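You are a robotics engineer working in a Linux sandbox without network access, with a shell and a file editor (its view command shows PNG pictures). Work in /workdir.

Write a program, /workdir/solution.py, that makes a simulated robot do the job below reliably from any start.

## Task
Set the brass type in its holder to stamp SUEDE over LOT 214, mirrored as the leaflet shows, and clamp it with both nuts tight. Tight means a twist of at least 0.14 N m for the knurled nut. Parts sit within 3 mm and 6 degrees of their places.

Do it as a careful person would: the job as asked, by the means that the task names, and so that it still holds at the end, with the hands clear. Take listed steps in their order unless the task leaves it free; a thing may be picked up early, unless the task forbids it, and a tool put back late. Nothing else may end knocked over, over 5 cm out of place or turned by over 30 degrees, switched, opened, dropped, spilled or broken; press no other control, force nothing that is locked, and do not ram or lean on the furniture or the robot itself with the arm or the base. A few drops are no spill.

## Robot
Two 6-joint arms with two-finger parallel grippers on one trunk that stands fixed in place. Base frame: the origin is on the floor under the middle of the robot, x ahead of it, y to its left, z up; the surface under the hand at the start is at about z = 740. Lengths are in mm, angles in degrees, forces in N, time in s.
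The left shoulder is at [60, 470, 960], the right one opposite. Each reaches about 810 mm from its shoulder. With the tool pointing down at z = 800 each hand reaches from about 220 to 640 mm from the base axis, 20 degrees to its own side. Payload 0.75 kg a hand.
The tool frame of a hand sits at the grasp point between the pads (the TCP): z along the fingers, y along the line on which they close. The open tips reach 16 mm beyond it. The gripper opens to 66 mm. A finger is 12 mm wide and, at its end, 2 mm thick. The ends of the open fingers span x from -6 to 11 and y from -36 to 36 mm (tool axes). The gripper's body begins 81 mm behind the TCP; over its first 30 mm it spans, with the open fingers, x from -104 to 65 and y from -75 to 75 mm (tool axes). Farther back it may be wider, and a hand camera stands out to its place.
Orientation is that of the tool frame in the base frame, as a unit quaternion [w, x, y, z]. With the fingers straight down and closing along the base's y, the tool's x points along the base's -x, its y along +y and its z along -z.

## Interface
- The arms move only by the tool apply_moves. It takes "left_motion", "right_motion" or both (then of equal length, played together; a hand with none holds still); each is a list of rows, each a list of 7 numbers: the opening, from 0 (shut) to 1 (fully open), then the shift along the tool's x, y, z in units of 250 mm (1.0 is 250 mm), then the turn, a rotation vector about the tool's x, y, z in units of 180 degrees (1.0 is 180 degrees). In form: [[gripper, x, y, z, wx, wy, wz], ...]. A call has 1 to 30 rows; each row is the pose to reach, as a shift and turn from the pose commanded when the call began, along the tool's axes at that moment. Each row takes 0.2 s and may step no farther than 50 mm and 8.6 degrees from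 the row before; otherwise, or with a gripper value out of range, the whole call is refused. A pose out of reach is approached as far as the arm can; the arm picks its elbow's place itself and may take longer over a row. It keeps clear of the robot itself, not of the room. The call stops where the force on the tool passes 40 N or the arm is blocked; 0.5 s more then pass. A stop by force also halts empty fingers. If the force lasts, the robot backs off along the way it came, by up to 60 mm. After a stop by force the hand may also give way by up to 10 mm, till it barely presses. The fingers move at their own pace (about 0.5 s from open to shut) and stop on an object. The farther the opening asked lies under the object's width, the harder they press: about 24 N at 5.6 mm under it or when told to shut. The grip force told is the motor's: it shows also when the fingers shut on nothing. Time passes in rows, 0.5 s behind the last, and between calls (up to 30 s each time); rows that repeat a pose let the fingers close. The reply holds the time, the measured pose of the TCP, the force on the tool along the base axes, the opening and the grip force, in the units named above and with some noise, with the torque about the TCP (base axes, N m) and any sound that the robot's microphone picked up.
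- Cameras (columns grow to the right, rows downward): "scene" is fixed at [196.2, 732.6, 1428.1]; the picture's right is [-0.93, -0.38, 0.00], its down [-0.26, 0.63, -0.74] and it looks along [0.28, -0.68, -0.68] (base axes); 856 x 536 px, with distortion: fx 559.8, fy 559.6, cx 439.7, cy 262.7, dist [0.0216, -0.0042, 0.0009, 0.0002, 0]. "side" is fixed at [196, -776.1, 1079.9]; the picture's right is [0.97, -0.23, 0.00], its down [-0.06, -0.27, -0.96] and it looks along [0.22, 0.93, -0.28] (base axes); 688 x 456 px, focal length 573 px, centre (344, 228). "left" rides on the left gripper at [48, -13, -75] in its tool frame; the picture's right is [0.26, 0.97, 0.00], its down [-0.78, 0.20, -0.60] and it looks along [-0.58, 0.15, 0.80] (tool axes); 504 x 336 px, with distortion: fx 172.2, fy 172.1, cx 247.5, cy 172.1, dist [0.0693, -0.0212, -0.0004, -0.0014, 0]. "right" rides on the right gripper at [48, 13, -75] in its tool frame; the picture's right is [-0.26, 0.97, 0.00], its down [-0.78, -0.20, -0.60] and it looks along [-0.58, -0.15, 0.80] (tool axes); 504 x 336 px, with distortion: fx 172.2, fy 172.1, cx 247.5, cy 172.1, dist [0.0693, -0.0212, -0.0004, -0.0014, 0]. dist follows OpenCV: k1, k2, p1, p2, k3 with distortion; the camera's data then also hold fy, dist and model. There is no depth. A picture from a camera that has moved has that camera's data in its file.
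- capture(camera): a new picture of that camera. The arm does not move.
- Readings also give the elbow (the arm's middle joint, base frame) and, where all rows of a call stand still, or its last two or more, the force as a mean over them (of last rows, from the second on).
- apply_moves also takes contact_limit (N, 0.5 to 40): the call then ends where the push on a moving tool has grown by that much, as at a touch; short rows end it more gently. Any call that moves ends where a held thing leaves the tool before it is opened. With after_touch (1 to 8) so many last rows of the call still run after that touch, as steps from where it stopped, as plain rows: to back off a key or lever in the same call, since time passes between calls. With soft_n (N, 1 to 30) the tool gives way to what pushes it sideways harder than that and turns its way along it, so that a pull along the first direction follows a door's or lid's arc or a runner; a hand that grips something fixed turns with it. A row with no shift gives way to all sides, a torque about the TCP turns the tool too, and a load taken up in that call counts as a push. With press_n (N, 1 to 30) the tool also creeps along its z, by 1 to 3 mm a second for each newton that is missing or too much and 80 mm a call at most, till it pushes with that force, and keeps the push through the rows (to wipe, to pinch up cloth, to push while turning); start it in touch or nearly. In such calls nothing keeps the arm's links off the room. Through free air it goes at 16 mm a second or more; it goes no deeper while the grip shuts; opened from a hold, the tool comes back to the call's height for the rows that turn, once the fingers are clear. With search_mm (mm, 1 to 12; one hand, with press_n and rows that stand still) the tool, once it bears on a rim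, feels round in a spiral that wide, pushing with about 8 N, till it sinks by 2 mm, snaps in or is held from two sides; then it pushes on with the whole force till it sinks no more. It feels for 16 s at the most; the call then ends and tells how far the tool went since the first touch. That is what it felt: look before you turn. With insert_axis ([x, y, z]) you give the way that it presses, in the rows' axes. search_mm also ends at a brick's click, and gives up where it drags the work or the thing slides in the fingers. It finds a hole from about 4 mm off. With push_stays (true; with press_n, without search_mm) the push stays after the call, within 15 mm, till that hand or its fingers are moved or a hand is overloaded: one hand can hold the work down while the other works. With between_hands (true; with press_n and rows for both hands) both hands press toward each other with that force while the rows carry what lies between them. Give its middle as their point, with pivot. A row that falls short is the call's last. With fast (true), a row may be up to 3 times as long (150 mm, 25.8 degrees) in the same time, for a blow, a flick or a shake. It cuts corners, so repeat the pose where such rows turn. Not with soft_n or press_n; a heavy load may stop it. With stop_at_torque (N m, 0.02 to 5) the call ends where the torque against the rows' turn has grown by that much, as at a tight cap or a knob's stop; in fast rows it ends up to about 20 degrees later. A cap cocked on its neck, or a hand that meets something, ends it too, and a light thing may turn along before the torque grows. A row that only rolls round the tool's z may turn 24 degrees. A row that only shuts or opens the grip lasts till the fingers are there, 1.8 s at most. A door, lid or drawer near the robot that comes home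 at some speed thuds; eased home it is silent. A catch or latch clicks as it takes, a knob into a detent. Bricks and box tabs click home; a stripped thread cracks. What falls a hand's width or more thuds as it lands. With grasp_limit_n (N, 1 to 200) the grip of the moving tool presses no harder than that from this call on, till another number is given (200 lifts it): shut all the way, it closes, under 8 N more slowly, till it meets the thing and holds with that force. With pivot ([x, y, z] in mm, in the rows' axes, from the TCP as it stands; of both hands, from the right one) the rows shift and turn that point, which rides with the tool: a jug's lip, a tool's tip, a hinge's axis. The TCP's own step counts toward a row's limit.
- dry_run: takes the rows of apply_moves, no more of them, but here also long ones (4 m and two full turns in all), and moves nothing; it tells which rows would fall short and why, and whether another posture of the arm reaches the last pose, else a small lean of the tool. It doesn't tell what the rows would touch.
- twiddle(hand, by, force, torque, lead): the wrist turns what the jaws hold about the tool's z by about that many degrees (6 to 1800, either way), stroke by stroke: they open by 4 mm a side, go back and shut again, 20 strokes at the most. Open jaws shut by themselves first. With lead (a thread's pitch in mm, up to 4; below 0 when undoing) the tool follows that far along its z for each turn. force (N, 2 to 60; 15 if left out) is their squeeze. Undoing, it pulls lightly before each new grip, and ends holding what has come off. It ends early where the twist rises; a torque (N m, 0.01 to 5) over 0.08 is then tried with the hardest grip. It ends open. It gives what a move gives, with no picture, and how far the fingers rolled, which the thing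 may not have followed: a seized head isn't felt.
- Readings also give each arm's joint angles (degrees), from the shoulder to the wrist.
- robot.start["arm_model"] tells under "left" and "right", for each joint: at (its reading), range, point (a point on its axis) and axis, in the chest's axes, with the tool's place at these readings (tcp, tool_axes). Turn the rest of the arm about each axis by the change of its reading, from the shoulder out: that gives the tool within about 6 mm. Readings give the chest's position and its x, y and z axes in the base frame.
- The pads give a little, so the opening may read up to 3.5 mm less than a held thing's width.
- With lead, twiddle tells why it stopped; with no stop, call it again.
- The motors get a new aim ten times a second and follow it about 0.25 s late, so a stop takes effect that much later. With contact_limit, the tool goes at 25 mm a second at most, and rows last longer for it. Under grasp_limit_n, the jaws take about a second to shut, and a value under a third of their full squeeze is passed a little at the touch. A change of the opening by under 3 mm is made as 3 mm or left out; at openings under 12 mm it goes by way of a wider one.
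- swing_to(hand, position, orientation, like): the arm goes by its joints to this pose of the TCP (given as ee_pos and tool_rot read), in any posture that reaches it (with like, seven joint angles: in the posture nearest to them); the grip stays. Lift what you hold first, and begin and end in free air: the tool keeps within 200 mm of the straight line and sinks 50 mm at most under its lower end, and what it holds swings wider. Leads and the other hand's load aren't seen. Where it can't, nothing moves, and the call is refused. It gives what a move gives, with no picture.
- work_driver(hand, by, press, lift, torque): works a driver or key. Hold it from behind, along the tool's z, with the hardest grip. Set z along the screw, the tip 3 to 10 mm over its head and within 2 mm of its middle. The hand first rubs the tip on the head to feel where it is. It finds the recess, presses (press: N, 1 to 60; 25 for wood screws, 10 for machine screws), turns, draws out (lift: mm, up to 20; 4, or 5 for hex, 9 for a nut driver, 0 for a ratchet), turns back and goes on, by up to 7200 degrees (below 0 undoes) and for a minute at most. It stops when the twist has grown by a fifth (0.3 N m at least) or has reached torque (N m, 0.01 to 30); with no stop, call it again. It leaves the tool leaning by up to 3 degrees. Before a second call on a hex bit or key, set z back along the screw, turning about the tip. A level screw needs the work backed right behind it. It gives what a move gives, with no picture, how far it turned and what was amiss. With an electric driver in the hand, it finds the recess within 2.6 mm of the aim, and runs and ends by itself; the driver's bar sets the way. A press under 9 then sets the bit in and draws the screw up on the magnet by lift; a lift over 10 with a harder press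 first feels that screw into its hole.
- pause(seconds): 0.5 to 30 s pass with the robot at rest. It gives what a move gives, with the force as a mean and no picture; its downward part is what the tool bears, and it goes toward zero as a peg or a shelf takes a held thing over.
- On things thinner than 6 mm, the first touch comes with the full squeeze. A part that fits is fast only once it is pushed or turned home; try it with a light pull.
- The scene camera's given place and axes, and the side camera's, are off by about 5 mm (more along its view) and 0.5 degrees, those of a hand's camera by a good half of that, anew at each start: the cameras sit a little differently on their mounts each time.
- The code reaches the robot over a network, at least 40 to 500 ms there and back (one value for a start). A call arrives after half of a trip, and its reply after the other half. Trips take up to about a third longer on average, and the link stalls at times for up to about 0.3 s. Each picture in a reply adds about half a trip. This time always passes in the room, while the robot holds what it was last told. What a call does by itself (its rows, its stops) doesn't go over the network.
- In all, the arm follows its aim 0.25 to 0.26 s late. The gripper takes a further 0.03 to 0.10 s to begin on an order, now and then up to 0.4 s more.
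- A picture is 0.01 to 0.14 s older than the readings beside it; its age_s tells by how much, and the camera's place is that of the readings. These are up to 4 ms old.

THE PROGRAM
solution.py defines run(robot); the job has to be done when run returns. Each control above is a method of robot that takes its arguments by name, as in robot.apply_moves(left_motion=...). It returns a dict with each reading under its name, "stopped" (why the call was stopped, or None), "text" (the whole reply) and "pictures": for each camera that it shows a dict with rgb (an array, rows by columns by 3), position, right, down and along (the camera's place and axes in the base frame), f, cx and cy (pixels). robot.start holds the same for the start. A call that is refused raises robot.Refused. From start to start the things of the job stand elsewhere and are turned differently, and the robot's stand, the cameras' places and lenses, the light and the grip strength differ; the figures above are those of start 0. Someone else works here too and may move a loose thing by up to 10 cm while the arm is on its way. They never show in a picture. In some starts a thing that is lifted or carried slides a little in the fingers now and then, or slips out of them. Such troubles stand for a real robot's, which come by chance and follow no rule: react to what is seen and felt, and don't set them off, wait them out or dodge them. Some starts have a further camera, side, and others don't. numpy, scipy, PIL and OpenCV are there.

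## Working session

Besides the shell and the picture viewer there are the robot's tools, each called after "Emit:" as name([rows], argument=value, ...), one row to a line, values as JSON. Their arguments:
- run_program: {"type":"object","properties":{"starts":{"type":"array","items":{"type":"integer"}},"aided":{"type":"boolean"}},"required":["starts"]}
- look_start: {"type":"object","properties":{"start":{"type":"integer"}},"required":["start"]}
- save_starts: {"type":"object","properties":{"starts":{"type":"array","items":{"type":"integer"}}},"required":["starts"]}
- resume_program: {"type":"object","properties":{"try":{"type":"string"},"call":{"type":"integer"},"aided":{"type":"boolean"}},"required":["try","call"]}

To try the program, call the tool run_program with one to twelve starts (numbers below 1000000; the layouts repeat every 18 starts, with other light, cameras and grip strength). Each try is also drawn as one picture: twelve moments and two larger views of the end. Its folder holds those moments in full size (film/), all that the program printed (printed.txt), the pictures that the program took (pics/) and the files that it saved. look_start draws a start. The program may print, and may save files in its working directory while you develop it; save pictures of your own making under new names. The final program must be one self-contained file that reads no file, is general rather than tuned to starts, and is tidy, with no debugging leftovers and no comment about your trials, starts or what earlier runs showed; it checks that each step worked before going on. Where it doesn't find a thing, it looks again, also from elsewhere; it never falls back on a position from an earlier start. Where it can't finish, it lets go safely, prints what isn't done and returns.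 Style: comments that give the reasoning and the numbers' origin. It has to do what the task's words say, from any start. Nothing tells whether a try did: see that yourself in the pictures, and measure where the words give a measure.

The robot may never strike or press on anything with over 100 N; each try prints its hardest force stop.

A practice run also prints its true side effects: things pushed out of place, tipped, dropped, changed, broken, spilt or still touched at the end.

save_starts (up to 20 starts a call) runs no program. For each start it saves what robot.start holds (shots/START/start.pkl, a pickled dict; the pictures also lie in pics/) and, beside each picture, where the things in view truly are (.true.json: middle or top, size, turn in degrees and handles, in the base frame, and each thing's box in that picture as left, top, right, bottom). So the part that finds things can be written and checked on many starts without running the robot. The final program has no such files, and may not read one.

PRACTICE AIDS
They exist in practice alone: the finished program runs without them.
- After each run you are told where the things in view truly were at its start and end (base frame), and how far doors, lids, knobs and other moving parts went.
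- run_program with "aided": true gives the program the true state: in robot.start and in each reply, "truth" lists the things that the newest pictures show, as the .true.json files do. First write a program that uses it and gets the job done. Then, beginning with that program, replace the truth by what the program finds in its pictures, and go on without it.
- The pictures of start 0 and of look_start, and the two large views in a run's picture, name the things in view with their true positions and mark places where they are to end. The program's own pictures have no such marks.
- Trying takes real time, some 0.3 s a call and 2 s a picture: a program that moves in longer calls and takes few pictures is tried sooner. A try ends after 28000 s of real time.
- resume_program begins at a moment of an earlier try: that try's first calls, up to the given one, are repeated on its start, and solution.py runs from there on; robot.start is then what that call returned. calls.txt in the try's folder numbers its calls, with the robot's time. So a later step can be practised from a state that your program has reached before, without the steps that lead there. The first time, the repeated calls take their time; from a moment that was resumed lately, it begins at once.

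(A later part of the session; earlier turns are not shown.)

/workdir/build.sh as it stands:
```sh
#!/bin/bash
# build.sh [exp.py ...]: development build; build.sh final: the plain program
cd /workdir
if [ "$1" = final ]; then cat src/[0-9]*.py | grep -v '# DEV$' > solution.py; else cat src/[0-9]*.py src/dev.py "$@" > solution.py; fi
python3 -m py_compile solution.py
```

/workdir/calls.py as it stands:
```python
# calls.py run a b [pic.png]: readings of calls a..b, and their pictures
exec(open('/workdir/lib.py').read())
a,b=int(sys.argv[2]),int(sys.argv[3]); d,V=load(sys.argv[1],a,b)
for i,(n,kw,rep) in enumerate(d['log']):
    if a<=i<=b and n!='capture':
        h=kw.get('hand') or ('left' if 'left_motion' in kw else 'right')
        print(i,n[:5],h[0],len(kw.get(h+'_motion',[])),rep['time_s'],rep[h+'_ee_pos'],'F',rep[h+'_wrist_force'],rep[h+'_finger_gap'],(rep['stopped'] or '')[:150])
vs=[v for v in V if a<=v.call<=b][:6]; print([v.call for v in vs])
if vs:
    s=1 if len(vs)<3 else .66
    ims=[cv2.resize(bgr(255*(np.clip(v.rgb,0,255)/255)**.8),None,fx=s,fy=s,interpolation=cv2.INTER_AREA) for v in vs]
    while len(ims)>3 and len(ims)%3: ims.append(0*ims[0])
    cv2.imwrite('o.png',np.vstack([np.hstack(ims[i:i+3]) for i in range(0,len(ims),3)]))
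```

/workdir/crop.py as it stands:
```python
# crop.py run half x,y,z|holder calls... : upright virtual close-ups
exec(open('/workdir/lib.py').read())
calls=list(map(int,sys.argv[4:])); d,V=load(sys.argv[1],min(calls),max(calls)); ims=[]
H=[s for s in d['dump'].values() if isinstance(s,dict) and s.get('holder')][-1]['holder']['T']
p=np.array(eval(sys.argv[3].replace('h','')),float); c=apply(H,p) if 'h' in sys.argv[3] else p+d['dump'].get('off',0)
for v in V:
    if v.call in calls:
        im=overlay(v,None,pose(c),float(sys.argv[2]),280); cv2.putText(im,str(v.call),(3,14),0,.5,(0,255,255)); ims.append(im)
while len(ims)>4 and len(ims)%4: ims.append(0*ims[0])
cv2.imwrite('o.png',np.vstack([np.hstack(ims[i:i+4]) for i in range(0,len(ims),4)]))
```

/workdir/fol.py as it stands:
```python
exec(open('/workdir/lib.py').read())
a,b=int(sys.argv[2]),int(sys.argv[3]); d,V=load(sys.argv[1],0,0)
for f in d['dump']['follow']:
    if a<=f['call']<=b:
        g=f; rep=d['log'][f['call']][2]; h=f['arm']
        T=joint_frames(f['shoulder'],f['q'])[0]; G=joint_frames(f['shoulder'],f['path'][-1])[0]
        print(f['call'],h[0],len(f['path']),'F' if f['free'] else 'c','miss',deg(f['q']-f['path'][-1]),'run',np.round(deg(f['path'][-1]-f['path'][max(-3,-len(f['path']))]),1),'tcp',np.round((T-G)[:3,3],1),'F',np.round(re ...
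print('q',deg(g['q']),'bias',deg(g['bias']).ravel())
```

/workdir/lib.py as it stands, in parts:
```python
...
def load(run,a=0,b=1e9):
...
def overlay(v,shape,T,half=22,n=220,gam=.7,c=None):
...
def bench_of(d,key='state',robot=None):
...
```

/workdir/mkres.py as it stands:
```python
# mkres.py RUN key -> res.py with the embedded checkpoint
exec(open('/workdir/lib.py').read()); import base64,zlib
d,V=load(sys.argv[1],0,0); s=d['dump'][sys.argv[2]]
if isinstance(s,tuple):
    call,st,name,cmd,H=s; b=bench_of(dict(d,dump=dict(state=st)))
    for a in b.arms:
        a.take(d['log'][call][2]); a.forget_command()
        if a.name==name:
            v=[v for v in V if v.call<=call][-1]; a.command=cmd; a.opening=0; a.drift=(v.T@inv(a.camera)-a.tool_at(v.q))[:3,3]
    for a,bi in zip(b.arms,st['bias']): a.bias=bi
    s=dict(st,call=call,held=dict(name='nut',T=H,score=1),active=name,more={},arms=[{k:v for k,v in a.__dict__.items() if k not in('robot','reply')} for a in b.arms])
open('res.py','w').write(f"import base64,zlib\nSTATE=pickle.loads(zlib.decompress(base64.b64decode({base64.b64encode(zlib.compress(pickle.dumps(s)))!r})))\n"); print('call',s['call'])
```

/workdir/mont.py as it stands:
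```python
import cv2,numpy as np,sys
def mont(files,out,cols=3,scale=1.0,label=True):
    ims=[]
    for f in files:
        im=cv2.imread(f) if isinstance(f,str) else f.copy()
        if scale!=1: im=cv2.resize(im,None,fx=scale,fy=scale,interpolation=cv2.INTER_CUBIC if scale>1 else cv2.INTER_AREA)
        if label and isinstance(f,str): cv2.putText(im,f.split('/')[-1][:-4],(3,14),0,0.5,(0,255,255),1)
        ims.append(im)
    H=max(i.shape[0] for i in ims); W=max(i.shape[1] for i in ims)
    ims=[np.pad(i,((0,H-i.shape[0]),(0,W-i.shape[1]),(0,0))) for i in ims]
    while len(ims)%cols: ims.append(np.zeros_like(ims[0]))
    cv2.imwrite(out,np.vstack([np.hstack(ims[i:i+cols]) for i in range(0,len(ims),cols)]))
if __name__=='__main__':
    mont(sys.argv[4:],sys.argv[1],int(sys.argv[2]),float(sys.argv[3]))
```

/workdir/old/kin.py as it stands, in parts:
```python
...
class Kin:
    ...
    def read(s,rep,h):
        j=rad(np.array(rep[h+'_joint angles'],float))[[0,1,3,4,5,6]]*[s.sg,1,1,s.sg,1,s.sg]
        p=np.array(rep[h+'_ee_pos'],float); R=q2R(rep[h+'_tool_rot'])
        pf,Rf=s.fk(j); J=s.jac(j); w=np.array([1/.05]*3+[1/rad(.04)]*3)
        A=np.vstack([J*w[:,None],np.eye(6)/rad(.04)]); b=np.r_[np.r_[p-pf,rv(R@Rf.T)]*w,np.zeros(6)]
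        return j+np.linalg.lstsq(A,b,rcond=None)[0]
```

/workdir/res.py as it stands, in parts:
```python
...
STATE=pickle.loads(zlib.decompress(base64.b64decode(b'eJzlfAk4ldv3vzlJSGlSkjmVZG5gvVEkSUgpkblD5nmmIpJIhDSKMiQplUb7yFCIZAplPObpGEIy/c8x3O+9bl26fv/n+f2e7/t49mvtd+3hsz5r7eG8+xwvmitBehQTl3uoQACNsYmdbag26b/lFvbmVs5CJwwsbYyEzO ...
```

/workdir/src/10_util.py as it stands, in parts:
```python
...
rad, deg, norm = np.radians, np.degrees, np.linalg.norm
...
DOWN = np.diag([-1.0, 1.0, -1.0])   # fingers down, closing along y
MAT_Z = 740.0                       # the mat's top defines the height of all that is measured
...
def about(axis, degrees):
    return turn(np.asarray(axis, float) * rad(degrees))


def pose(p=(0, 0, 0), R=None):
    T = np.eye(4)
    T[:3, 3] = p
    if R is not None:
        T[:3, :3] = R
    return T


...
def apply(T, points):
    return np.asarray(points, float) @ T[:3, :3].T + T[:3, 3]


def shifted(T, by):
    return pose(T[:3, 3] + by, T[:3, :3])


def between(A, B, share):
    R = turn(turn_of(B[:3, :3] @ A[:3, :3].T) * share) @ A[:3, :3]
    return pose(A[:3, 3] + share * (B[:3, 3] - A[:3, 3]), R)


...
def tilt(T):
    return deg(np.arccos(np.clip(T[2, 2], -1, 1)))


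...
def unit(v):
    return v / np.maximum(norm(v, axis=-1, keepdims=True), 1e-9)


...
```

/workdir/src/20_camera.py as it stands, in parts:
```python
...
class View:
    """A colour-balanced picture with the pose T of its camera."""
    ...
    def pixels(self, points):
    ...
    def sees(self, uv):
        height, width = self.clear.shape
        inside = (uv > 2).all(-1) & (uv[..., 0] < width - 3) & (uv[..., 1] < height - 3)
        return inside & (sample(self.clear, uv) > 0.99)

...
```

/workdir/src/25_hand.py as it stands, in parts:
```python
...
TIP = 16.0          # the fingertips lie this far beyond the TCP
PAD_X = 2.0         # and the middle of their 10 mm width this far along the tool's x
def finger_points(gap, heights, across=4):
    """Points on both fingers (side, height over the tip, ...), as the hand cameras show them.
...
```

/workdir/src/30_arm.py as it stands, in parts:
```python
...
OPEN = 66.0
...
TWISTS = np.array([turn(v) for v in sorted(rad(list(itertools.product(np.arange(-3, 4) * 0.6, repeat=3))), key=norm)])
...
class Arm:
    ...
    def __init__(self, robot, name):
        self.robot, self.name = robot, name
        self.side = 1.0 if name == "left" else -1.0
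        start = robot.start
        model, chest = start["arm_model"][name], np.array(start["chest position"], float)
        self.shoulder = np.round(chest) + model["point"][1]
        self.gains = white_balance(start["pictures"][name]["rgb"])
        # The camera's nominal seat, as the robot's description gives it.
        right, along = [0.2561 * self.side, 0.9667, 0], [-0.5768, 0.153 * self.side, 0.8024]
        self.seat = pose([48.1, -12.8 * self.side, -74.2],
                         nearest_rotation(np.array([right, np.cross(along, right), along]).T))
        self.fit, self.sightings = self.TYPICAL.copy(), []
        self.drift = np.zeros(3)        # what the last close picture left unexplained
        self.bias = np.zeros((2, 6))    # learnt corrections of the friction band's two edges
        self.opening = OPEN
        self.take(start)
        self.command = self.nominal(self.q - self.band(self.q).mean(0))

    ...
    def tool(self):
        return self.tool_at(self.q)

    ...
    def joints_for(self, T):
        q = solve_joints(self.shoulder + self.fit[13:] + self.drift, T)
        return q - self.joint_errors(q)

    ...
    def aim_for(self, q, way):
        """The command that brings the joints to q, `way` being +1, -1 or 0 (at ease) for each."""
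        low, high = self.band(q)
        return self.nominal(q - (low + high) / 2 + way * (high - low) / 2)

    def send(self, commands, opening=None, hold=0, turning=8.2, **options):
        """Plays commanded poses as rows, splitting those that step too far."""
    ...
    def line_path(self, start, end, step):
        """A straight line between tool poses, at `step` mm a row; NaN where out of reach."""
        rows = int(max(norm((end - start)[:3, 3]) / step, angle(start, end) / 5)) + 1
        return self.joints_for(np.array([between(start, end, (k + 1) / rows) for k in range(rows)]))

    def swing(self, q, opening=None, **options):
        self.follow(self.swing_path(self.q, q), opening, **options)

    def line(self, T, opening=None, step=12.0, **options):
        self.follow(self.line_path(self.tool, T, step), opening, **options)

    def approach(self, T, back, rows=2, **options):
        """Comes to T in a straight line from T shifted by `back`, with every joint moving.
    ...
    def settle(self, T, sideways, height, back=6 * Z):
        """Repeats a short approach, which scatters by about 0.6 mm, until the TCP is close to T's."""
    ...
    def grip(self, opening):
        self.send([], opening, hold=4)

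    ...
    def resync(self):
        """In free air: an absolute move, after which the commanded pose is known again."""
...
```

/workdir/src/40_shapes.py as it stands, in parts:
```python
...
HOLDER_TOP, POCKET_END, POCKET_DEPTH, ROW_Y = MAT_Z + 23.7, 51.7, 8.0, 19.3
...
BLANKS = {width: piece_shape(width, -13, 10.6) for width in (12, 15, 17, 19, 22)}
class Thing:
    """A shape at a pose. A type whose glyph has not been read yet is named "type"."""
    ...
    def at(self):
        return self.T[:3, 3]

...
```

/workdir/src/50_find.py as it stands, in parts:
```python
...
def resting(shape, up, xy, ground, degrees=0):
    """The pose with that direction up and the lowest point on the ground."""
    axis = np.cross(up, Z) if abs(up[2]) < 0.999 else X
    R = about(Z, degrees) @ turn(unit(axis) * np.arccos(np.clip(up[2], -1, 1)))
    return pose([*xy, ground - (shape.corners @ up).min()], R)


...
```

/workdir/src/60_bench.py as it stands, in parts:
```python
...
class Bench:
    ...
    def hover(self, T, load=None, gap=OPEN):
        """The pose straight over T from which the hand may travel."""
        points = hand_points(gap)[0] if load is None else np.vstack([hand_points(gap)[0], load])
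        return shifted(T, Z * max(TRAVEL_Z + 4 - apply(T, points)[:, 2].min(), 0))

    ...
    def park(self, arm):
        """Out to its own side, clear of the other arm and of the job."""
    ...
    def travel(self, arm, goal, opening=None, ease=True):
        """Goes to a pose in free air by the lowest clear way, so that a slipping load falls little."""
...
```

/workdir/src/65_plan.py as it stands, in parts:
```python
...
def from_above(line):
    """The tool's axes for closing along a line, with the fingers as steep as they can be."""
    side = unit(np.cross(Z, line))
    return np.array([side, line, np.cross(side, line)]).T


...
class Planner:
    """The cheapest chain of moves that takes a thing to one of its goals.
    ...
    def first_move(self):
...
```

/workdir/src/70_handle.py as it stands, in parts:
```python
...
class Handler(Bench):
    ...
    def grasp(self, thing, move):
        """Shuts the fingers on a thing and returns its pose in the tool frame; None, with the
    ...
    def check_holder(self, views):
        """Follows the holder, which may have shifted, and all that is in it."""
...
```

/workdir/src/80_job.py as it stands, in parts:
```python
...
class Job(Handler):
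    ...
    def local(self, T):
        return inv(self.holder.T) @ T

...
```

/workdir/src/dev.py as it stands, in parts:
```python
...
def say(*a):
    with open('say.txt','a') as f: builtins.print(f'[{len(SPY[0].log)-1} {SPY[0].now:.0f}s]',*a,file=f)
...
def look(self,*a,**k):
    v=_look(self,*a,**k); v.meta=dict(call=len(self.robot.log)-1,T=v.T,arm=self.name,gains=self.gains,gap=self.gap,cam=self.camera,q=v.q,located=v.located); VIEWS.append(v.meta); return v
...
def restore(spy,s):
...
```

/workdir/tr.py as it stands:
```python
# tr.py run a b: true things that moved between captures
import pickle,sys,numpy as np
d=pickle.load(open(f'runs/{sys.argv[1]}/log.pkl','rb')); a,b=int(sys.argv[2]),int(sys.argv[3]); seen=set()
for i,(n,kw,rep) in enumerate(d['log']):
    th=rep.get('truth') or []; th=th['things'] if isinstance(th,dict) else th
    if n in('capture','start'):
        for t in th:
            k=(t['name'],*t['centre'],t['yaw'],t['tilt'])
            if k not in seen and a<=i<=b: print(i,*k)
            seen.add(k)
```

View /workdir/o.png

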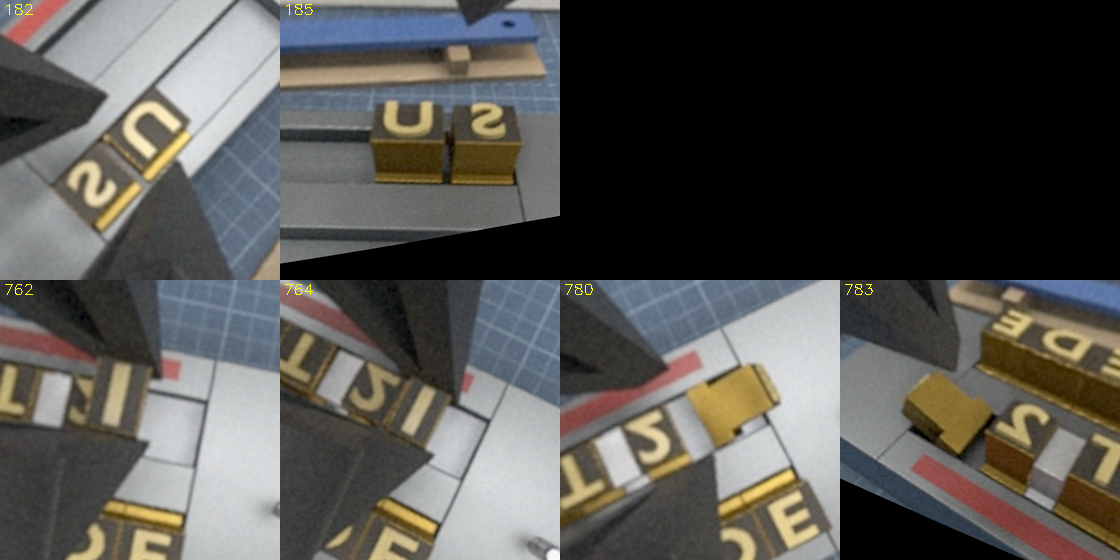

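```bash
cd /workdir && python3 fol.py 036_start5 176 181 | cut -c1-170; python3 calls.py 036_start5 176 181 | cut -c1-100; python3 fol.py 036_start5 774 779 | cut -c1-170; python3 calls.py 036_start5 774 779 | cut -c1-100; sed -n '/PIECE 4/,/^\[558 /p' runs/036_start8/say.txt | cut -c1-130 | awk 'NR<16'
```

```text
176 r 5 F miss [ 0.    0.2  -0.16  0.12  0.1  -0.22] run [-0.4  1.4 -1.5  1.5  1.2 -1.1] tcp [-0.4  0.2 -1.2] F [-3. -2. -3.]
177 r 5 c miss [ 0.05 -0.09  0.07  0.49 -0.1  -0.27] run [-0.   0.4  0.1  0.1 -0.4 -0.2] tcp [-0.7  1.6  1.4] F [-7. -5. -3.]
178 r 4 c miss [ 0.34 -0.19  0.24  0.12 -0.19  0.09] run [-0.3 -0.4  0.6 -0.1  0.  -0.2] tcp [-2.7  2.9  1. ] F [-19. -13.  -0.]
179 r 1 c miss [ 0.17  0.19 -0.36  0.09 -0.23  0.3 ] run [0. 0. 0. 0. 0. 0.] tcp [0.1 2.5 0.4] F [ 6.  6. -3.]
181 r 3 c miss [-0.01  0.08 -0.56  0.11  0.2   0.02] run [-0.8 -3.4  3.3  0.2  0.4 -0.8] tcp [1.2 1.3 2.6] F [20. 16. -6.]
q [ 36.8   56.79  50.85  31.31  55.55 112.25] bias [-0.02 -0.   -0.18 -0.05  0.28 -0.11 -0.03  0.26 -0.28 -0.    0.22  0.11]
176 apply r 9 428.1 [515.5, -7.0, 795.7] F [-2.6, -1.8, -2.9] 15.2 
177 apply r 9 430.8 [515.3, -5.7, 786.7] F [-7.1, -4.6, -2.8] 15.2 
178 apply r 8 433.2 [515.3, -9.9, 788.5] F [-19.4, -13.1, -0.2] 15.2 
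179 apply r 5 435.2 [515.4, -7.4, 786.7] F [6.0, 6.3, -2.6] 15.2 
180 apply r 4 437.0 [515.5, -7.5, 786.7] F [4.8, 4.5, -2.9] 22.9 
181 apply r 4 438.7 [516.8, -21.3, 815.2] F [20.1, 15.8, -6.2] 22.9 
[]
774 r 5 F miss [ 0.05  0.12  0.09  0.16 -0.12  0.18] run [-0.5  1.5 -1.7  1.6  0.9 -1.1] tcp [-0.9  0.5 -1.7] F [-15. -14.  -2.]
775 r 4 c miss [ 0.04 -0.07 -0.69  0.12  0.85  0.16] run [-0.   0.5  0.   0.  -0.5 -0.3] tcp [-0.8  1.   4.4] F [-12. -10.   2.]
776 r 3 c miss [ 0.09  0.09 -0.48  0.16 -0.1  -0.12] run [-0.2 -1.7  3.7  0.2 -1.9 -0.8] tcp [0.4 2.4 2.2] F [19. 20.  2.]
777 r 2 c miss [ 0.02 -0.75  0.56  0.1  -0.25 -0.27] run [ 0.   0.5 -0.7 -0.2  0.4  0.3] tcp [0.3 0.8 5.4] F [-20. -19.   1.]
779 r 4 c miss [-0.03  0.08 -0.41  0.16  0.27 -0.17] run [-0.4 -2.8  2.8  0.1  0.1 -0.5] tcp [0.3 0.7 1.6] F [22. 22. -3.]
q [ 44.62  60.31  40.85  21.06  61.65 126.14] bias [ 0.02 -0.32  0.13  0.08  0.09 -0.11  0.05 -0.09 -0.06  0.13 -0.01 -0.04]
774 apply r 9 2280.3 [474.8, 41.7, 794.9] F [-14.6, -13.8, -1.5] 14.8 
775 apply r 8 2282.8 [475.0, 42.2, 789.5] F [-11.5, -10.3, 1.7] 14.8 
776 apply r 7 2285.0 [474.5, 38.1, 789.4] F [19.4, 20.2, 1.5] 14.8 
777 apply r 6 2287.1 [474.8, 39.1, 791.5] F [-20.1, -18.8, 0.6] 14.8 
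778 apply r 4 2288.9 [475.1, 40.1, 790.5] F [3.9, 4.9, -0.7] 22.9 
779 apply r 5 2290.8 [475.2, 28.6, 819.5] F [22.2, 22.5, -3.1] 22.9 
[]
[525 1296s] PIECE 4
[527 1302s]   confirm 4 [ 0.08  0.03 -0.01] 0.97 True true[-0.89 -0.03 -0.08] yaw -2 tilt 0/0
[529 1308s]   grasp 4 right lean 8 width 16.0 gap 15.1 final True [ 0.31 -0.6  -1.14]
[532 1316s]   load 4 [-0.86  0.1   0.04] [-0.43  0.45  0.01] 0.8 gap 15.1 true[-0.43  0.14 -0.1 ] yaw -0 tilt 1/0
[532 1316s]   holder [ 0.67 -0.16] -0.09 0.66 [True]
[534 1320s]   load 4 [0.56 0.16 0.01] [-0.47  2.49  0.36] 0.68 gap 15.1 true[-0.52  0.75 -0.21] yaw -1 tilt 3/0
[534 1320s]   holder [-0.02  0.02] -0.0 0.65 [True]
[537 1387s]   over [-3.24 -0.43  9.11] down [-0.44  0.88  1.79]
[538 1389s]   slid [-0.71  0.26  1.09]
[542 1394s]   holder [ 0.01 -0.02] -0.02 0.65 [True]
[542 1394s]   seated 4 [0.46 0.34 0.5 ] 5.5 0.9 0.69 0.91 1
[544 1400s]   seated 4 [-0.9   0.32  0.25] 1.1 0.2 0.72 0.96 2
[551 1420s]   holder [-0.55  0.1 ] 0.11 0.59 [True, True, True]
[551 1420s]   seated S [-0.91  0.26 -0.4 ] 0.4 -0.7 0.19 0.2 3
[553 1424s]   seated S [-0.73 -0.39 -0.34] 3.2 -1.0 0.19 0.16 4
```

```bash
cd /workdir && cat > exp20.py <<'EOF'
def main(spy):
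    b=Job(spy); arm=b.arms[0]; b.arms[1].resync(); b.park(b.arms[1]); arm.resync()
    out=DUMP['exp']=[]
    d=unit(np.array([0.7,-0.7,0]))
    def variant(T,name):
        back=6*Z
        starts=np.tile(shifted(T,back),(len(TWISTS),1,1)); starts[:,:3,:3]=TWISTS@T[:3,:3]
        runs=deg(arm.joints_for(T)-arm.joints_for(starts))
        start=starts[np.argmax(np.nan_to_num(abs(runs)/[0.4,0.5,0.8,0.8,0.8,0.8]).min(1).clip(0,1))]
        if name.startswith('straight'): start=shifted(T,10*Z)
        rows=4 if 'slow' in name else 2
        path=np.vstack([arm.q,arm.line_path(arm.tool,start,12),arm.joints_for(np.array([between(start,T,s) for s in np.r_[0,np.linspace(0,1,rows+1)]]))])
        ways=np.clip(np.diff(path,axis=0)/rad(0.04),-1,1)
        c=[arm.aim_for(q,w) for q,w in zip(path,[ways[0],*ways])]
        if name=='ease': c+=[c[-1],c[-1],arm.aim_for(path[-1],0)]
        if name=='halfease': c+=[c[-1],c[-1],arm.aim_for(path[-1],ways[-1]*0.5)]
        if name=='hold': c+=[c[-1],c[-1]]
        arm.send(c)
        return arm.q-path[-1],(arm.tool-T)[:3,3]
    for r,lean in ((560,0),(625,15)):
        T=pose([*(arm.shoulder+r*d)[:2],830],about(np.cross(d,Z),lean)@DOWN)
        arm.swing(arm.joints_for(shifted(T,10*Z)))
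        for k in range(3): arm.approach(T,6*Z)
        say('elbow',deg(arm.q[2]))
        for name in ('ease','hold','none','halfease','slow','straight','straightslow'):
            m=[variant(T,name) for k in range(13)][1:]
            J=deg(np.array([x[0] for x in m])); P=np.array([x[1] for x in m]); P=np.c_[P@d,P@np.cross(Z,d),P[:,2]]
            say(f'{name:13}','joint std',J.std(0),'tcp mean',P.mean(0),'std',P.std(0))
EOF
./build.sh exp20.py
```

```text
(no output)
```

Emit:
run_program(starts=[2], aided=true)

```text
start 2: the program ran to its end; ended at 456 s after 193 calls; force stops 0; side effects: none; picture: runs/037_start2/film.png
truly, at the start (base frame, mm): type holder middle [416.0, 55.0, 759.0], turned -87.0 degrees; brass type middle [317.0, 94.0, 753.0], turned 88.0 degrees; brass type middle [326.0, 284.0, 753.0], turned -43.0 degrees; brass type middle [573.0, -206.0, 750.0], turned -70.0 degrees; brass type middle [551.0, 295.0, 753.0], turned -49.0 degrees; brass type middle [332.0, -24.0, 753.0], turned -29.0 degrees; brass type middle [323.0, -154.0, 753.0], turned -93.0 degrees; brass type middle [549.0, 416.0, 753.0], turned -75.0 degrees; brass type middle [374.0, -101.0, 753.0], turned -100.0 degrees; spacer block middle [632.0, 249.0, 750.0], turned -25.0 degrees; brass type middle [308.0, 378.0, 753.0], turned -71.0 degrees; brass type middle [352.0, -293.0, 753.0], turned -128.0 degrees; brass type middle [545.0, -105.0, 763.0], turned 113.0 degrees; clamp bar middle [534.0, 104.0, 758.0], turned -83.0 degrees; knurled nut middle [293.0, 147.0, 744.0], turned -79.0 degrees; knurled nut middle [313.0, 36.0, 744.0], turned 11.0 degrees
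truly, at the end (base frame, mm): type holder middle [416.0, 55.0, 759.0], turned -87.0 degrees; brass type middle [317.0, 94.0, 753.0], turned 88.0 degrees; brass type middle [326.0, 284.0, 753.0], turned -43.0 degrees; brass type middle [573.0, -206.0, 750.0], turned -70.0 degrees; brass type middle [551.0, 295.0, 753.0], turned -49.0 degrees; brass type middle [332.0, -24.0, 753.0], turned -29.0 degrees; brass type middle [323.0, -154.0, 753.0], turned -93.0 degrees; brass type middle [549.0, 416.0, 753.0], turned -75.0 degrees; brass type middle [374.0, -101.0, 753.0], turned -100.0 degrees; spacer block middle [632.0, 249.0, 750.0], turned -25.0 degrees; brass type middle [308.0, 378.0, 753.0], turned -71.0 degrees; brass type middle [352.0, -293.0, 753.0], turned -128.0 degrees; brass type middle [545.0, -105.0, 763.0], turned 113.0 degrees; clamp bar middle [534.0, 104.0, 758.0], turned -83.0 degrees; knurled nut middle [293.0, 147.0, 744.0], turned -79.0 degrees; knurled nut middle [313.0, 36.0, 744.0], turned 11.0 degrees
```

```bash
cd /workdir && cat runs/037_start2/say.txt
```

```text
[7 16s] elbow 53.5038402052852
[20 50s] ease          joint std [0.08 0.21 0.39 0.03 0.23 0.16] tcp mean [-0.8  -0.21 -0.24] std [0.94 0.72 0.99]
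[33 81s] hold          joint std [0.07 0.17 0.38 0.08 0.25 0.15] tcp mean [-2.08  0.02 -0.47] std [0.85 0.61 0.5 ]
[46 107s] none          joint std [0.1  0.25 0.45 0.12 0.26 0.22] tcp mean [-1.37  0.22 -0.4 ] std [0.82 0.63 0.78]
[59 141s] halfease      joint std [0.1  0.24 0.51 0.08 0.36 0.21] tcp mean [-0.53  0.36  1.57] std [0.94 0.99 1.22]
[72 172s] slow          joint std [0.08 0.13 0.25 0.14 0.22 0.16] tcp mean [-1.72  0.03 -0.39] std [0.4  0.66 0.46]
[85 198s] straight      joint std [0.05 0.17 0.31 0.06 0.31 0.18] tcp mean [0.16 0.13 0.69] std [0.79 0.53 1.03]
[98 229s] straightslow  joint std [0.04 0.17 0.32 0.05 0.24 0.07] tcp mean [ 0.26 -0.22  0.73] std [0.67 0.45 1.19]
[102 240s] elbow 46.56709785328503
[115 274s] ease          joint std [0.06 0.19 0.36 0.06 0.24 0.09] tcp mean [ 0.15 -0.53 -2.35] std [0.58 0.6  1.16]
[128 305s] hold          joint std [0.09 0.36 0.62 0.11 0.32 0.21] tcp mean [ 0.   -0.65 -2.82] std [0.95 0.81 0.66]
[141 331s] none          joint std [0.08 0.23 0.34 0.17 0.2  0.21] tcp mean [-0.26 -0.39 -3.08] std [0.6  0.47 0.88]
[154 365s] halfease      joint std [0.07 0.25 0.5  0.11 0.32 0.2 ] tcp mean [-0.02 -0.55 -1.7 ] std [1.   0.54 0.94]
[167 396s] slow          joint std [0.06 0.26 0.52 0.12 0.34 0.14] tcp mean [-0.38 -0.5  -2.6 ] std [0.78 0.47 0.65]
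[180 424s] straight      joint std [0.03 0.33 0.47 0.04 0.4  0.06] tcp mean [ 0.22 -0.03 -2.31] std [0.71 0.38 1.79]
[193 456s] straightslow  joint std [0.03 0.33 0.57 0.07 0.41 0.11] tcp mean [-0.08 -0.41 -2.39] std [0.9  0.35 1.77]
[193 456s] END cpu 2 MB 101
```

```bash
cd /workdir
ls runs/036_start6/pics | grep png | sed -n 36,48p | tr '\n' ' '; python3 - <<'EOF'
import json
t=json.load(open('/workdir/shots/6/pics/000_scene.true.json')) if __import__('os').path.exists('/workdir/shots/6/pics/000_scene.true.json') else None
th=t['things'] if isinstance(t,dict) else t
print([(x['name'],x['centre'],x['yaw'],x['tilt'],x['size']) for x in th if x['tilt']>5])
EOF
```

```text
097_right.png 099_right.png 101_right.png 104_right.png 106_right.png 109_right.png 111_right.png 113_right.png 116_right.png 118_right.png 120_right.png 123_right.png 126_right.png [('brass type', [387.0, -168.0, 750.0], 172.0, 90, [20.0, 22.0, 26.0]), ('knurled nut', [452.0, 211.0, 750.0], -166.0, 90, [22.0, 22.0, 9.0])]
```

```bash
cd /workdir && python3 - <<'EOF'
exec(open('/workdir/lib.py').read())
fs=sorted(glob.glob('runs/036_start6/pics/*_right.png')); out=[]
for f in fs:
    j=json.load(open(f[:-3]+'json')); c=np.array([387,-168,750.])
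    dist=norm(np.array(j['position'])-c)
    if dist<150:
        v=View(dict(j,rgb=cv2.imread(f)[...,::-1]),np.ones(3)); im=overlay(v,None,pose(c),36,280); cv2.putText(im,f[-13:-10],(3,14),0,.5,(0,255,255)); out.append(im)
print(len(out)); cv2.imwrite('o.png',np.hstack(out[:4]))
EOF
```

```text
22
```

View /workdir/o.png

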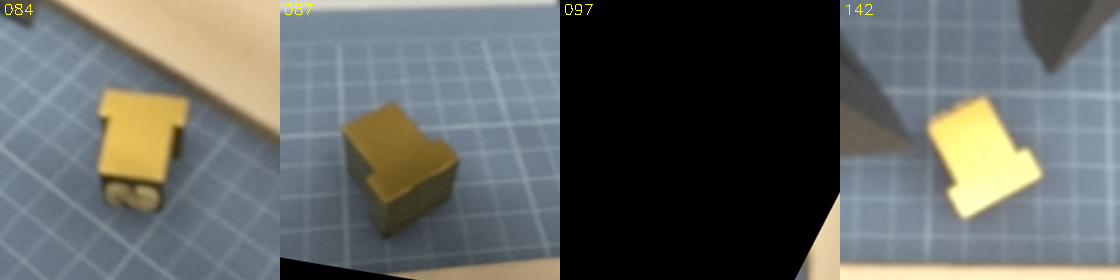

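```bash
cd /workdir && cat > m41.py <<'EOF'
exec(open('/workdir/lib.py').read())
d,V=load('036_start2',0,0); b=bench_of(d,'setting the type')
b.loose=[t for t in b.loose if norm(t.at[:2]-[369,-188])>60]
for yw in (0,30,60,90,120,150,180,210,240,270,300,330):
    t=Thing('type',resting(BLANKS[19],X,[369,-188],MAT_Z,yw),BLANKS[19]); b.loose.append(t)
    m=Planner(b,t,[]).first_move(); b.loose.pop()
    F=apply(m.grasp,finger_points(16,range(0,24,2)).reshape(-1,3)); F=F[abs(F[:,0])<9.5]
    print(yw,m.arm.name,'lean',round(180-tilt(t.T@m.grasp)),'tip',apply(m.grasp,[PAD_X,0,TIP]),'tool x',m.grasp[:3,0],'to foot',round(F[:,2].min()+5.2,1),m.final)
EOF
python3 m41.py; grep -h "grasp type\|grasp spacer" runs/036_*/say.txt | cut -c1-110 | sort -k5,6 | head -40
```

```text
0 right lean 22 tip [-2.96  0.    1.48] tool x [-0.38  0.    0.92] to foot 1.8 True
30 right lean 15 tip [-3.09  0.    1.87] tool x [ 0.26  0.   -0.97] to foot 1.7 True
60 right lean 15 tip [-3.09  0.    1.87] tool x [ 0.26  0.   -0.97] to foot 1.7 True
90 right lean 30 tip [-2.77  0.    1.1 ] tool x [-0.5   0.    0.87] to foot 1.7 True
120 right lean 30 tip [-2.77  0.    1.1 ] tool x [-0.5   0.    0.87] to foot 1.7 True
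150 right lean 30 tip [-2.77  0.    1.1 ] tool x [-0.5   0.    0.87] to foot 1.7 True
180 right lean 30 tip [-2.77  0.    1.1 ] tool x [-0.5   0.    0.87] to foot 1.7 True
210 right lean 30 tip [-2.77  0.    1.1 ] tool x [ 0.5   0.   -0.87] to foot 1.7 True
240 right lean 30 tip [-2.77  0.    1.1 ] tool x [ 0.5   0.   -0.87] to foot 1.7 True
270 right lean 30 tip [-2.77  0.    1.1 ] tool x [-0.5   0.    0.87] to foot 1.7 True
300 right lean 30 tip [-2.77  0.    1.1 ] tool x [-0.5   0.    0.87] to foot 1.7 True
330 right lean 22 tip [-2.96  0.    1.48] tool x [-0.38  0.    0.92] to foot 1.8 True
[211 532s]   grasp type left lean 32 width 16.0 gap 15.2 final True [ 0.11 -0.4  -0.78]
[329 827s]   grasp spacer left lean 2 width 16.0 gap 14.8 final False [ 0.07 -0.52 -0.62]
[344 864s]   grasp spacer left lean 32 width 16.0 gap 14.8 final False [-0.06 -0.96 -0.02]
[373 934s]   grasp spacer left lean 0 width 16.0 gap 14.8 final True [ 0.54  0.15 -1.21]
[415 1037s]   grasp spacer left lean 32 width 16.0 gap 14.8 final False [ 0.39  0.49 -1.26]
[443 1107s]   grasp spacer left lean 0 width 16.0 gap 14.8 final True [0.04 0.37 0.71]
[551 1388s]   grasp spacer left lean 15 width 16.0 gap 14.8 final True [-0.36  0.13  0.25]
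[553 1349s]   grasp spacer left lean 15 width 16.0 gap 14.8 final True [-0.13  0.   -0.4 ]
[564 1508s]   grasp spacer left lean 26 width 16.0 gap 14.9 final True [ 1.57 -0.22 -0.58]
[590 1539s]   grasp spacer left lean 15 width 16.0 gap 14.8 final True [-0.33  0.6  -0.78]
[620 1662s]   grasp spacer left lean 30 width 16.0 gap 14.9 final True [ 0.28  0.86 -1.35]
[656 1793s]   grasp spacer left lean 30 width 16.0 gap 14.9 final True [ 1.31 -0.25 -1.3 ]
[658 1720s]   grasp spacer left lean 15 width 16.0 gap 14.8 final True [-0.53 -0.47 -0.76]
[696 2146s]   grasp spacer left lean 30 width 16.0 gap 14.9 final True [ 1.15  0.84 -1.12]
[755 2311s]   grasp spacer left lean 30 width 16.0 gap 14.9 final True [ 0.55 -0.55  0.61]
[801 2438s]   grasp spacer left lean 30 width 16.0 gap 14.9 final True [ 0.1  -0.24  0.93]
[842 2549s]   grasp spacer left lean 30 width 16.0 gap 14.9 final True [-0.61  0.44 -0.24]
[115 316s]   grasp type right lean 16 width 16.0 gap 20.9 final True [-0.45 -0.53 -0.61]
[137 372s]   grasp type right lean 16 width 16.0 gap 20.9 final True [-0.56  0.42  0.51]
[158 423s]   grasp type right lean 16 width 16.0 gap 20.9 final True [-0.26  0.59 -0.  ]
[179 485s]   grasp type right lean 16 width 16.0 gap 20.9 final True [ 0.56  0.39 -0.2 ]
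[200 544s]   grasp type right lean 15 width 16.0 gap 20.9 final True [ 0.32 -0.15  0.05]
[222 610s]   grasp type right lean 16 width 16.0 gap 20.9 final True [-0.25  0.34  0.15]
[245 648s]   grasp type right lean 28 width 19.0 gap 18.7 final False [ 0.73  0.69 -0.49]
[259 685s]   grasp type right lean 41 width 19.0 gap 18.5 final True [-0.43 -0.21 -0.19]
[352 906s]   grasp type right lean 3 width 19.0 gap 18.5 final False [ 0.01  1.06 -0.96]
[366 938s]   grasp type right lean 34 width 19.0 gap 18.5 final True [ 0.47 -0.82 -0.73]
[393 1003s]   grasp type right lean 26 width 19.0 gap 18.1 final True [-0.43  0.36 -0.32]
```

```bash
cd /workdir && python3 mkres.py 035_start7 "setting the type" && cat > exp21.py <<'EOF'
def main(spy):
    b=restore(spy,STATE); arm=b.arms[0]
    R=from_above(X)   # closing along the holder's x, so the tool's x runs across the pocket
    def at(x,y,z,R=R): return b.holder.T@pose([x,y,z],R)@pose([-PAD_X,0,-TIP])
    def tip(): return apply(b.local(arm.tool),[PAD_X,0,TIP])
    b.travel(arm,b.hover(at(0,ROW_Y,0)),OPEN); b.check_holder([arm.look()]); arm.grip(0)
    say('tool x in holder',R[:,0],arm.gap)
    def touch(x,y0,y1,z,R=R):
        arm.approach(at(x,y0,z,R),8*Z); arm.settle(at(x,y0,z,R),1,0.7,4*Z)
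        arm.line(at(x,y1,z,R),step=1.5,learning=0); a=tip(); f=arm.reply['left_wrist_force']
        arm.line(at(x,y1+np.sign(y1-y0)*1.5,z,R),step=1.5,learning=0); c=tip()
        arm.line(at(x,y0,z,R),step=3,learning=0)
        say('z',z,'to',y1,a,f[1],c,arm.reply['left_wrist_force'][1])
    for z in (-2,-6):
        touch(0,ROW_Y,ROW_Y+8.5,z); touch(0,ROW_Y,ROW_Y-8.5,z)
    for y,s in ((39.5,1),(-45.7,-1)):
        arm.line(at(0,tip()[1],15)); arm.line(at(0,y+s*18,15))
        for z in (-2,-6,-11,-16,-21): touch(0,y+s*(13-0.29*z),y+s*(3.3-0.29*z),z)
    arm.line(at(0,tip()[1],15)); arm.line(at(0,0,15))
    for k in range(2):
        arm.approach(at(0,0,-3),8*Z,4,learning=0); say('top',tip())
    arm.line(at(0,0,35)); arm.grip(OPEN); b.check_holder([arm.look()])
EOF
./build.sh res.py exp21.py
```

```text
call 112
```

Emit:
resume_program(try="035_start7", call=112, aided=true)

```text
start 7: the program ran to its end; ended at 461 s after 84 calls; force stops 0; side effects: none; picture: runs/038_start7/film.png
truly, at the start (base frame, mm): type holder middle [400.0, 200.0, 759.0], turned -1.0 degrees; brass type middle [460.0, -117.0, 763.0], turned 144.0 degrees; brass type middle [578.0, 447.0, 753.0], turned 154.0 degrees; brass type middle [439.0, 108.0, 753.0], turned 5.0 degrees; brass type middle [329.0, 399.0, 753.0], turned 31.0 degrees; brass type middle [515.0, 412.0, 753.0], turned 93.0 degrees; brass type middle [557.0, -18.0, 753.0], turned -129.0 degrees; brass type middle [564.0, 331.0, 753.0], turned -107.0 degrees; brass type middle [492.0, 113.0, 753.0], turned 168.0 degrees; spacer block middle [474.0, 408.0, 760.0], turned -143.0 degrees; brass type middle [524.0, 281.0, 753.0], turned 43.0 degrees; brass type middle [467.0, 63.0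, 753.0], turned -77.0 degrees; brass type middle [330.0, -167.0, 753.0], turned -152.0 degrees; clamp bar middle [552.0, 151.0, 758.0], turned -90.0 degrees; knurled nut middle [631.0, 488.0, 744.0], turned 89.0 degrees; knurled nut middle [509.0, -153.0, 744.0], turned 176.0 degrees
truly, at the end (base frame, mm): type holder middle [400.0, 200.0, 759.0], turned -1.0 degrees; brass type middle [460.0, -117.0, 763.0], turned 144.0 degrees; brass type middle [578.0, 447.0, 753.0], turned 154.0 degrees; brass type middle [439.0, 108.0, 753.0], turned 5.0 degrees; brass type middle [329.0, 399.0, 753.0], turned 31.0 degrees; brass type middle [515.0, 412.0, 753.0], turned 93.0 degrees; brass type middle [557.0, -18.0, 753.0], turned -129.0 degrees; brass type middle [564.0, 331.0, 753.0], turned -107.0 degrees; brass type middle [492.0, 113.0, 753.0], turned 168.0 degrees; spacer block middle [474.0, 408.0, 760.0], turned -143.0 degrees; brass type middle [501.0, 361.0, 753.0], turned 37.0 degrees; brass type middle [467.0, 63.0, 753.0], turned -77.0 degrees; brass type middle [330.0, -167.0, 753.0], turned -152.0 degrees; clamp bar middle [552.0, 151.0, 758.0], turned -90.0 degrees; knurled nut middle [631.0, 488.0, 744.0], turned 89.0 degrees; knurled nut middle [509.0, -153.0, 744.0], turned 176.0 degrees
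```

```bash
cd /workdir && cat runs/038*/say.txt
```

```text
[3 272s]   holder [-0.16  0.23] 0.02 0.59 [True]
[4 274s] tool x in holder [0. 1. 0.] 0.0
[8 284s] z -2 to 27.8 [-0.43 22.74 -0.69] -5.7 [-1.55 22.7  -1.51] 3.4
[13 295s] z -2 to 10.8 [ 0.64 11.89 -2.54] 4.1 [ 1.66 11.91 -2.21] 1.6
[18 307s] z -6 to 27.8 [-0.54 22.29 -5.28] -6.7 [-1.02 22.36 -5.21] 1.1
[22 316s] z -6 to 10.8 [-0.65 13.27 -6.15] 4.7 [ 0.31 12.99 -5.45] -4.0
[29 332s] z -2 to 43.38 [ 0.91 44.14 -1.62] 0.5 [ 1.06 44.12 -2.04] -5.8
[36 349s] z -6 to 44.54 [ 0.69 45.48 -6.51] 1.3 [-0.32 45.31 -6.31] 2.3
[41 361s] z -11 to 45.99 [ -0.42  47.36 -11.99] 3.6 [  0.25  47.51 -11.26] -2.3
[45 370s] z -16 to 47.44 [  0.08  48.94 -16.34] 3.0 [  0.07  48.78 -15.95] -5.5
[50 382s] z -21 to 48.89 [ -0.11  50.85 -21.14] 4.1 [ -0.24  50.77 -20.94] 0.8
[56 397s] z -2 to -49.580000000000005 [ -0.24 -53.29   1.09] -3.0 [ -1.06 -53.94   0.41] 2.8
[60 406s] z -6 to -50.74 [  0.39 -54.53  -5.27] -11.0 [ -0.1  -54.36  -4.85] 3.3
[68 426s] z -11 to -52.190000000000005 [ -0.85 -55.22  -8.99] -1.8 [ -0.82 -55.46  -9.27] 6.2
[72 435s] z -16 to -53.64 [ -0.75 -56.62 -15.76] -5.5 [ -0.39 -56.58 -15.64] -1.8
[77 447s] z -21 to -55.09 [ -0.52 -57.83 -21.24] -6.7 [ -0.74 -57.76 -20.85] -1.3
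[80 454s] top [-0.08 -0.55  0.91]
[81 457s] top [-0.74 -0.61  1.09]
[84 461s]   holder [-0.06 -0.13] 0.01 0.59 [True]
[84 461s] END cpu 1 MB 117
```

```bash
cd /workdir
python3 - <<'EOF'
exec(open('/workdir/lib.py').read())
t=json.load(open('/workdir/shots/8/pics/000_scene.true.json')); th=t['things'] if isinstance(t,dict) else t
h=[x for x in th if 'holder' in x['name']][0]; print(h['centre'],h['yaw'])
fs=sorted(glob.glob('runs/036_start8/pics/*.png'),key=lambda s:int(s.split('/')[-1].split('_')[0]))[4:]; out=[]
c=np.array(h['centre'],float)+[0,0,10]
for f in fs:
    j=json.load(open(f[:-3]+'json')); v=View(dict(j,rgb=cv2.imread(f)[...,::-1]),np.ones(3))
    if norm(v.eye-c)<210 and v.sees(v.pixels([c]))[0]:
        im=overlay(v,None,pose(c),95,230); cv2.putText(im,f.split('/')[-1][:-4],(3,14),0,.5,(0,255,255)); out.append(im)
n=len(out); print(n); idx=np.linspace(8,n-1,10).astype(int); out=[out[i] for i in idx]
cv2.imwrite('o.png',np.vstack([np.hstack(out[:5]),np.hstack(out[5:])]))
EOF
sed -n 2,30p runs/036_start8/say.txt | grep "seated\|slid\|over" | cut -c1-100
```

```text
[390.0, 48.0, 759.0] 1.0
85
[106 256s]   over [-3.08  0.18  9.17] down [-3.06 -0.03  1.09]
[107 258s]   slid [-0.14  0.7   1.19]
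[111 263s]   seated S [-0.35 -0.08  0.08] 0.5 0.9 0.69 0.94 1
[126 300s]   over [-3.47  0.22 10.9 ] down [-2.22 -0.19  0.99]
[127 302s]   slid [-0.28 -0.12  0.03]
[131 307s]   seated U [0.39 0.55 0.27] 1.2 -0.7 0.62 0.93 1
```

View /workdir/o.png

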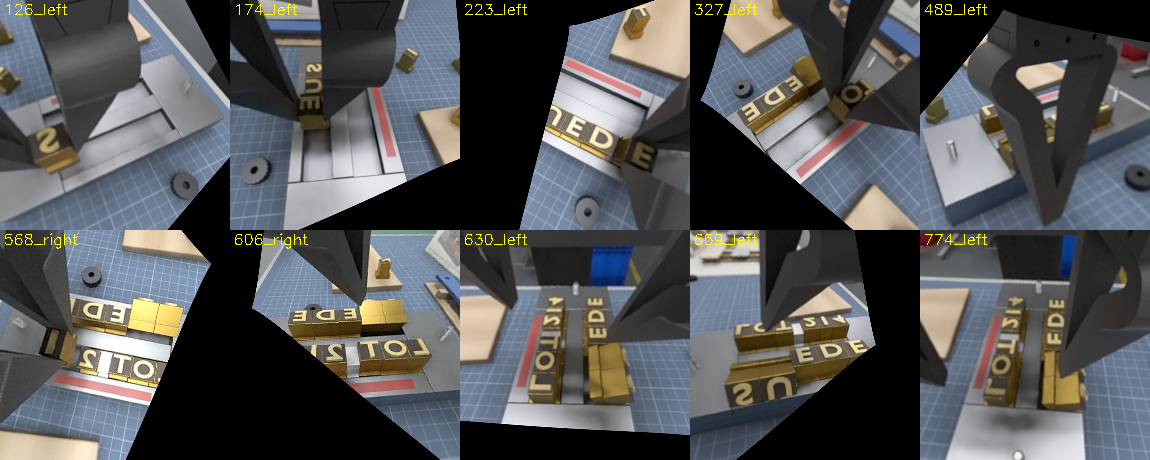

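```bash
cd /workdir && sed -n '/PIECE L/,/PIECE T/p' runs/036_start8/say.txt | cut -c1-125 | grep -v holder;  python3 - <<'EOF'
exec(open('/workdir/lib.py').read())
fs=sorted(glob.glob('runs/036_start8/pics/*.png'),key=lambda s:int(s.split('/')[-1].split('_')[0]))[4:]; out=[]
c=np.array([425,50,770.])
for f in fs:
    j=json.load(open(f[:-3]+'json')); v=View(dict(j,rgb=cv2.imread(f)[...,::-1]),np.ones(3)); k=int(f.split('/')[-1][:3])
    if 235<k<320 and norm(v.eye-c)<210 and v.sees(v.pixels([c]))[0]:
        im=overlay(v,None,pose(c),60,230); cv2.putText(im,f.split('/')[-1][:-4],(3,14),0,.5,(0,255,255)); out.append(im)
print(len(out)); cv2.imwrite('o.png',np.hstack(out[-5:]))
EOF
```

```text
[206 472s] PIECE L
[210 486s]   confirm L [-0.21 -0.29 -0.  ] 0.97 True true[-0.86 -0.27 -0.06] yaw 1 tilt 0/0
[212 492s]   grasp L right lean 15 width 15.0 gap 14.0 final True [0.33 0.07 0.45]
[215 500s]   load L [-1.15  0.23 -0.08] [-0.47  0.43  0.15] 0.85 gap 14.0 true[-1.01 -0.25 -0.96] yaw -0 tilt 1/1
[217 504s]   load L [-0.21  0.03  0.43] [-0.48  0.08  0.11] 0.8 gap 14.0 true[-0.38 -0.05 -1.21] yaw -0 tilt 1/0
[224 554s]   over [-3.17  0.11 11.1 ] down [-3.84  0.35  1.2 ]
[225 556s]   slid [ 0.99 -0.23  0.2 ]
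[229 562s]   seated L [ 0.32 -0.18  0.39] 1.7 0.2 0.78 0.98 1
[229 562s] PIECE O
[233 575s]   confirm O [ 0.08  0.03 -0.  ] 0.94 True true[-0.14 -0.13 -0.  ] yaw 0 tilt 0/0
[237 586s]   grasp O left lean 0 width 16.0 gap 15.1 final True [0.17 0.24 0.21]
[241 598s]   load O [-0.58 -0.11  0.28] [ 0.2 -0.1 -0. ] 0.63 gap 15.1 true[-0.02  0.52 -0.68] yaw 1 tilt 0/0
[243 601s]   load O [-0.22  0.14  0.32] [-0.3  -0.04  0.07] 0.65 gap 15.1 true[-0.27  0.63 -0.9 ] yaw -0 tilt 1/2
[256 637s] TROUBLE the left arm does not settle
[274 682s]   confirm O [-0.09  0.13 -0.  ] 0.94 True true[-0.69 -0.05 -0.02] yaw -0 tilt 0/0
[276 688s]   grasp O left lean 0 width 16.0 gap 15.1 final True [-0.09  0.39 -0.34]
[280 699s]   load O [-0.5  -0.13  0.45] [ 0.25  0.18 -0.04] 0.62 gap 15.1 true[-0.02  0.09 -0.57] yaw -1 tilt 0/0
[282 702s]   load O [ 0.15  0.06 -0.08] [-0.12  1.17  0.06] 0.61 gap 15.1 true[-0.03  0.52 -0.63] yaw -0 tilt 1/0
[292 730s]   over [-3.35 -0.08  8.75] down [-3.34  0.12 -0.05]
[293 732s]   slid [-0.27 -0.41  0.46]
[297 738s]   seated O [-0.16 -0.72  0.38] 0.9 -1.2 0.55 0.92 1
[297 738s] PIECE T
5
```

View /workdir/o.png

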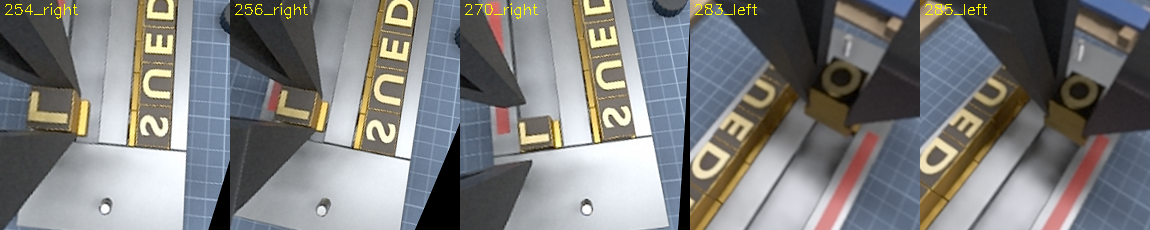

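```bash
cd /workdir && python3 tr.py 036_start5 360 376; python3 - <<'EOF'
exec(open('/workdir/lib.py').read())
d,V=load('036_start5',360,376); out=[]
for v in V:
    if getattr(v,'load',None):
        n,T=v.load; out+=[overlay(v,BLANKS[19],v.tool@T,32,280),overlay(v,None,v.tool@T,32,280)]; print(v.call,(v.tool@T)[:3,3]-d['dump']['off'],180-tilt(v.tool),v.gap)
cv2.imwrite('o.png',np.hstack(out))
for i in range(365,374):
    n,kw,r=d['log'][i]
    if n!='capture': print(i,len(kw['right_motion']),r['right_ee_pos'],r['right_finger_gap'],r['right_wrist_force'])
EOF
```

```text
361 brass type 349.0 11.0 750.0 -180.0 99
369 brass type 462.0 -134.0 818.0 -121.0 28
374 brass type 474.0 -145.0 760.0 -121.0 99
369 [ 459.93 -132.8   808.35] 37.590575973077165 18.5
365 9 [355.5, 12.2, 764.8] 31.4 [-2.0, -0.7, -0.7]
366 4 [355.9, 12.3, 764.8] 18.5 [-1.7, -2.1, 0.2]
367 9 [355.5, 12.5, 816.4] 18.5 [3.0, 4.5, -2.1]
368 29 [449.7, -131.3, 816.6] 18.5 [1.1, 1.7, -2.1]
370 5 [453.0, -135.1, 784.2] 18.5 [-10.8, -11.4, 2.6]
371 6 [453.2, -133.8, 778.6] 18.5 [1.6, 1.0, -2.3]
372 4 [453.4, -133.8, 778.9] 26.6 [3.8, 3.2, -1.8]
373 4 [444.2, -128.6, 806.7] 26.6 [2.9, 1.8, -7.0]
```

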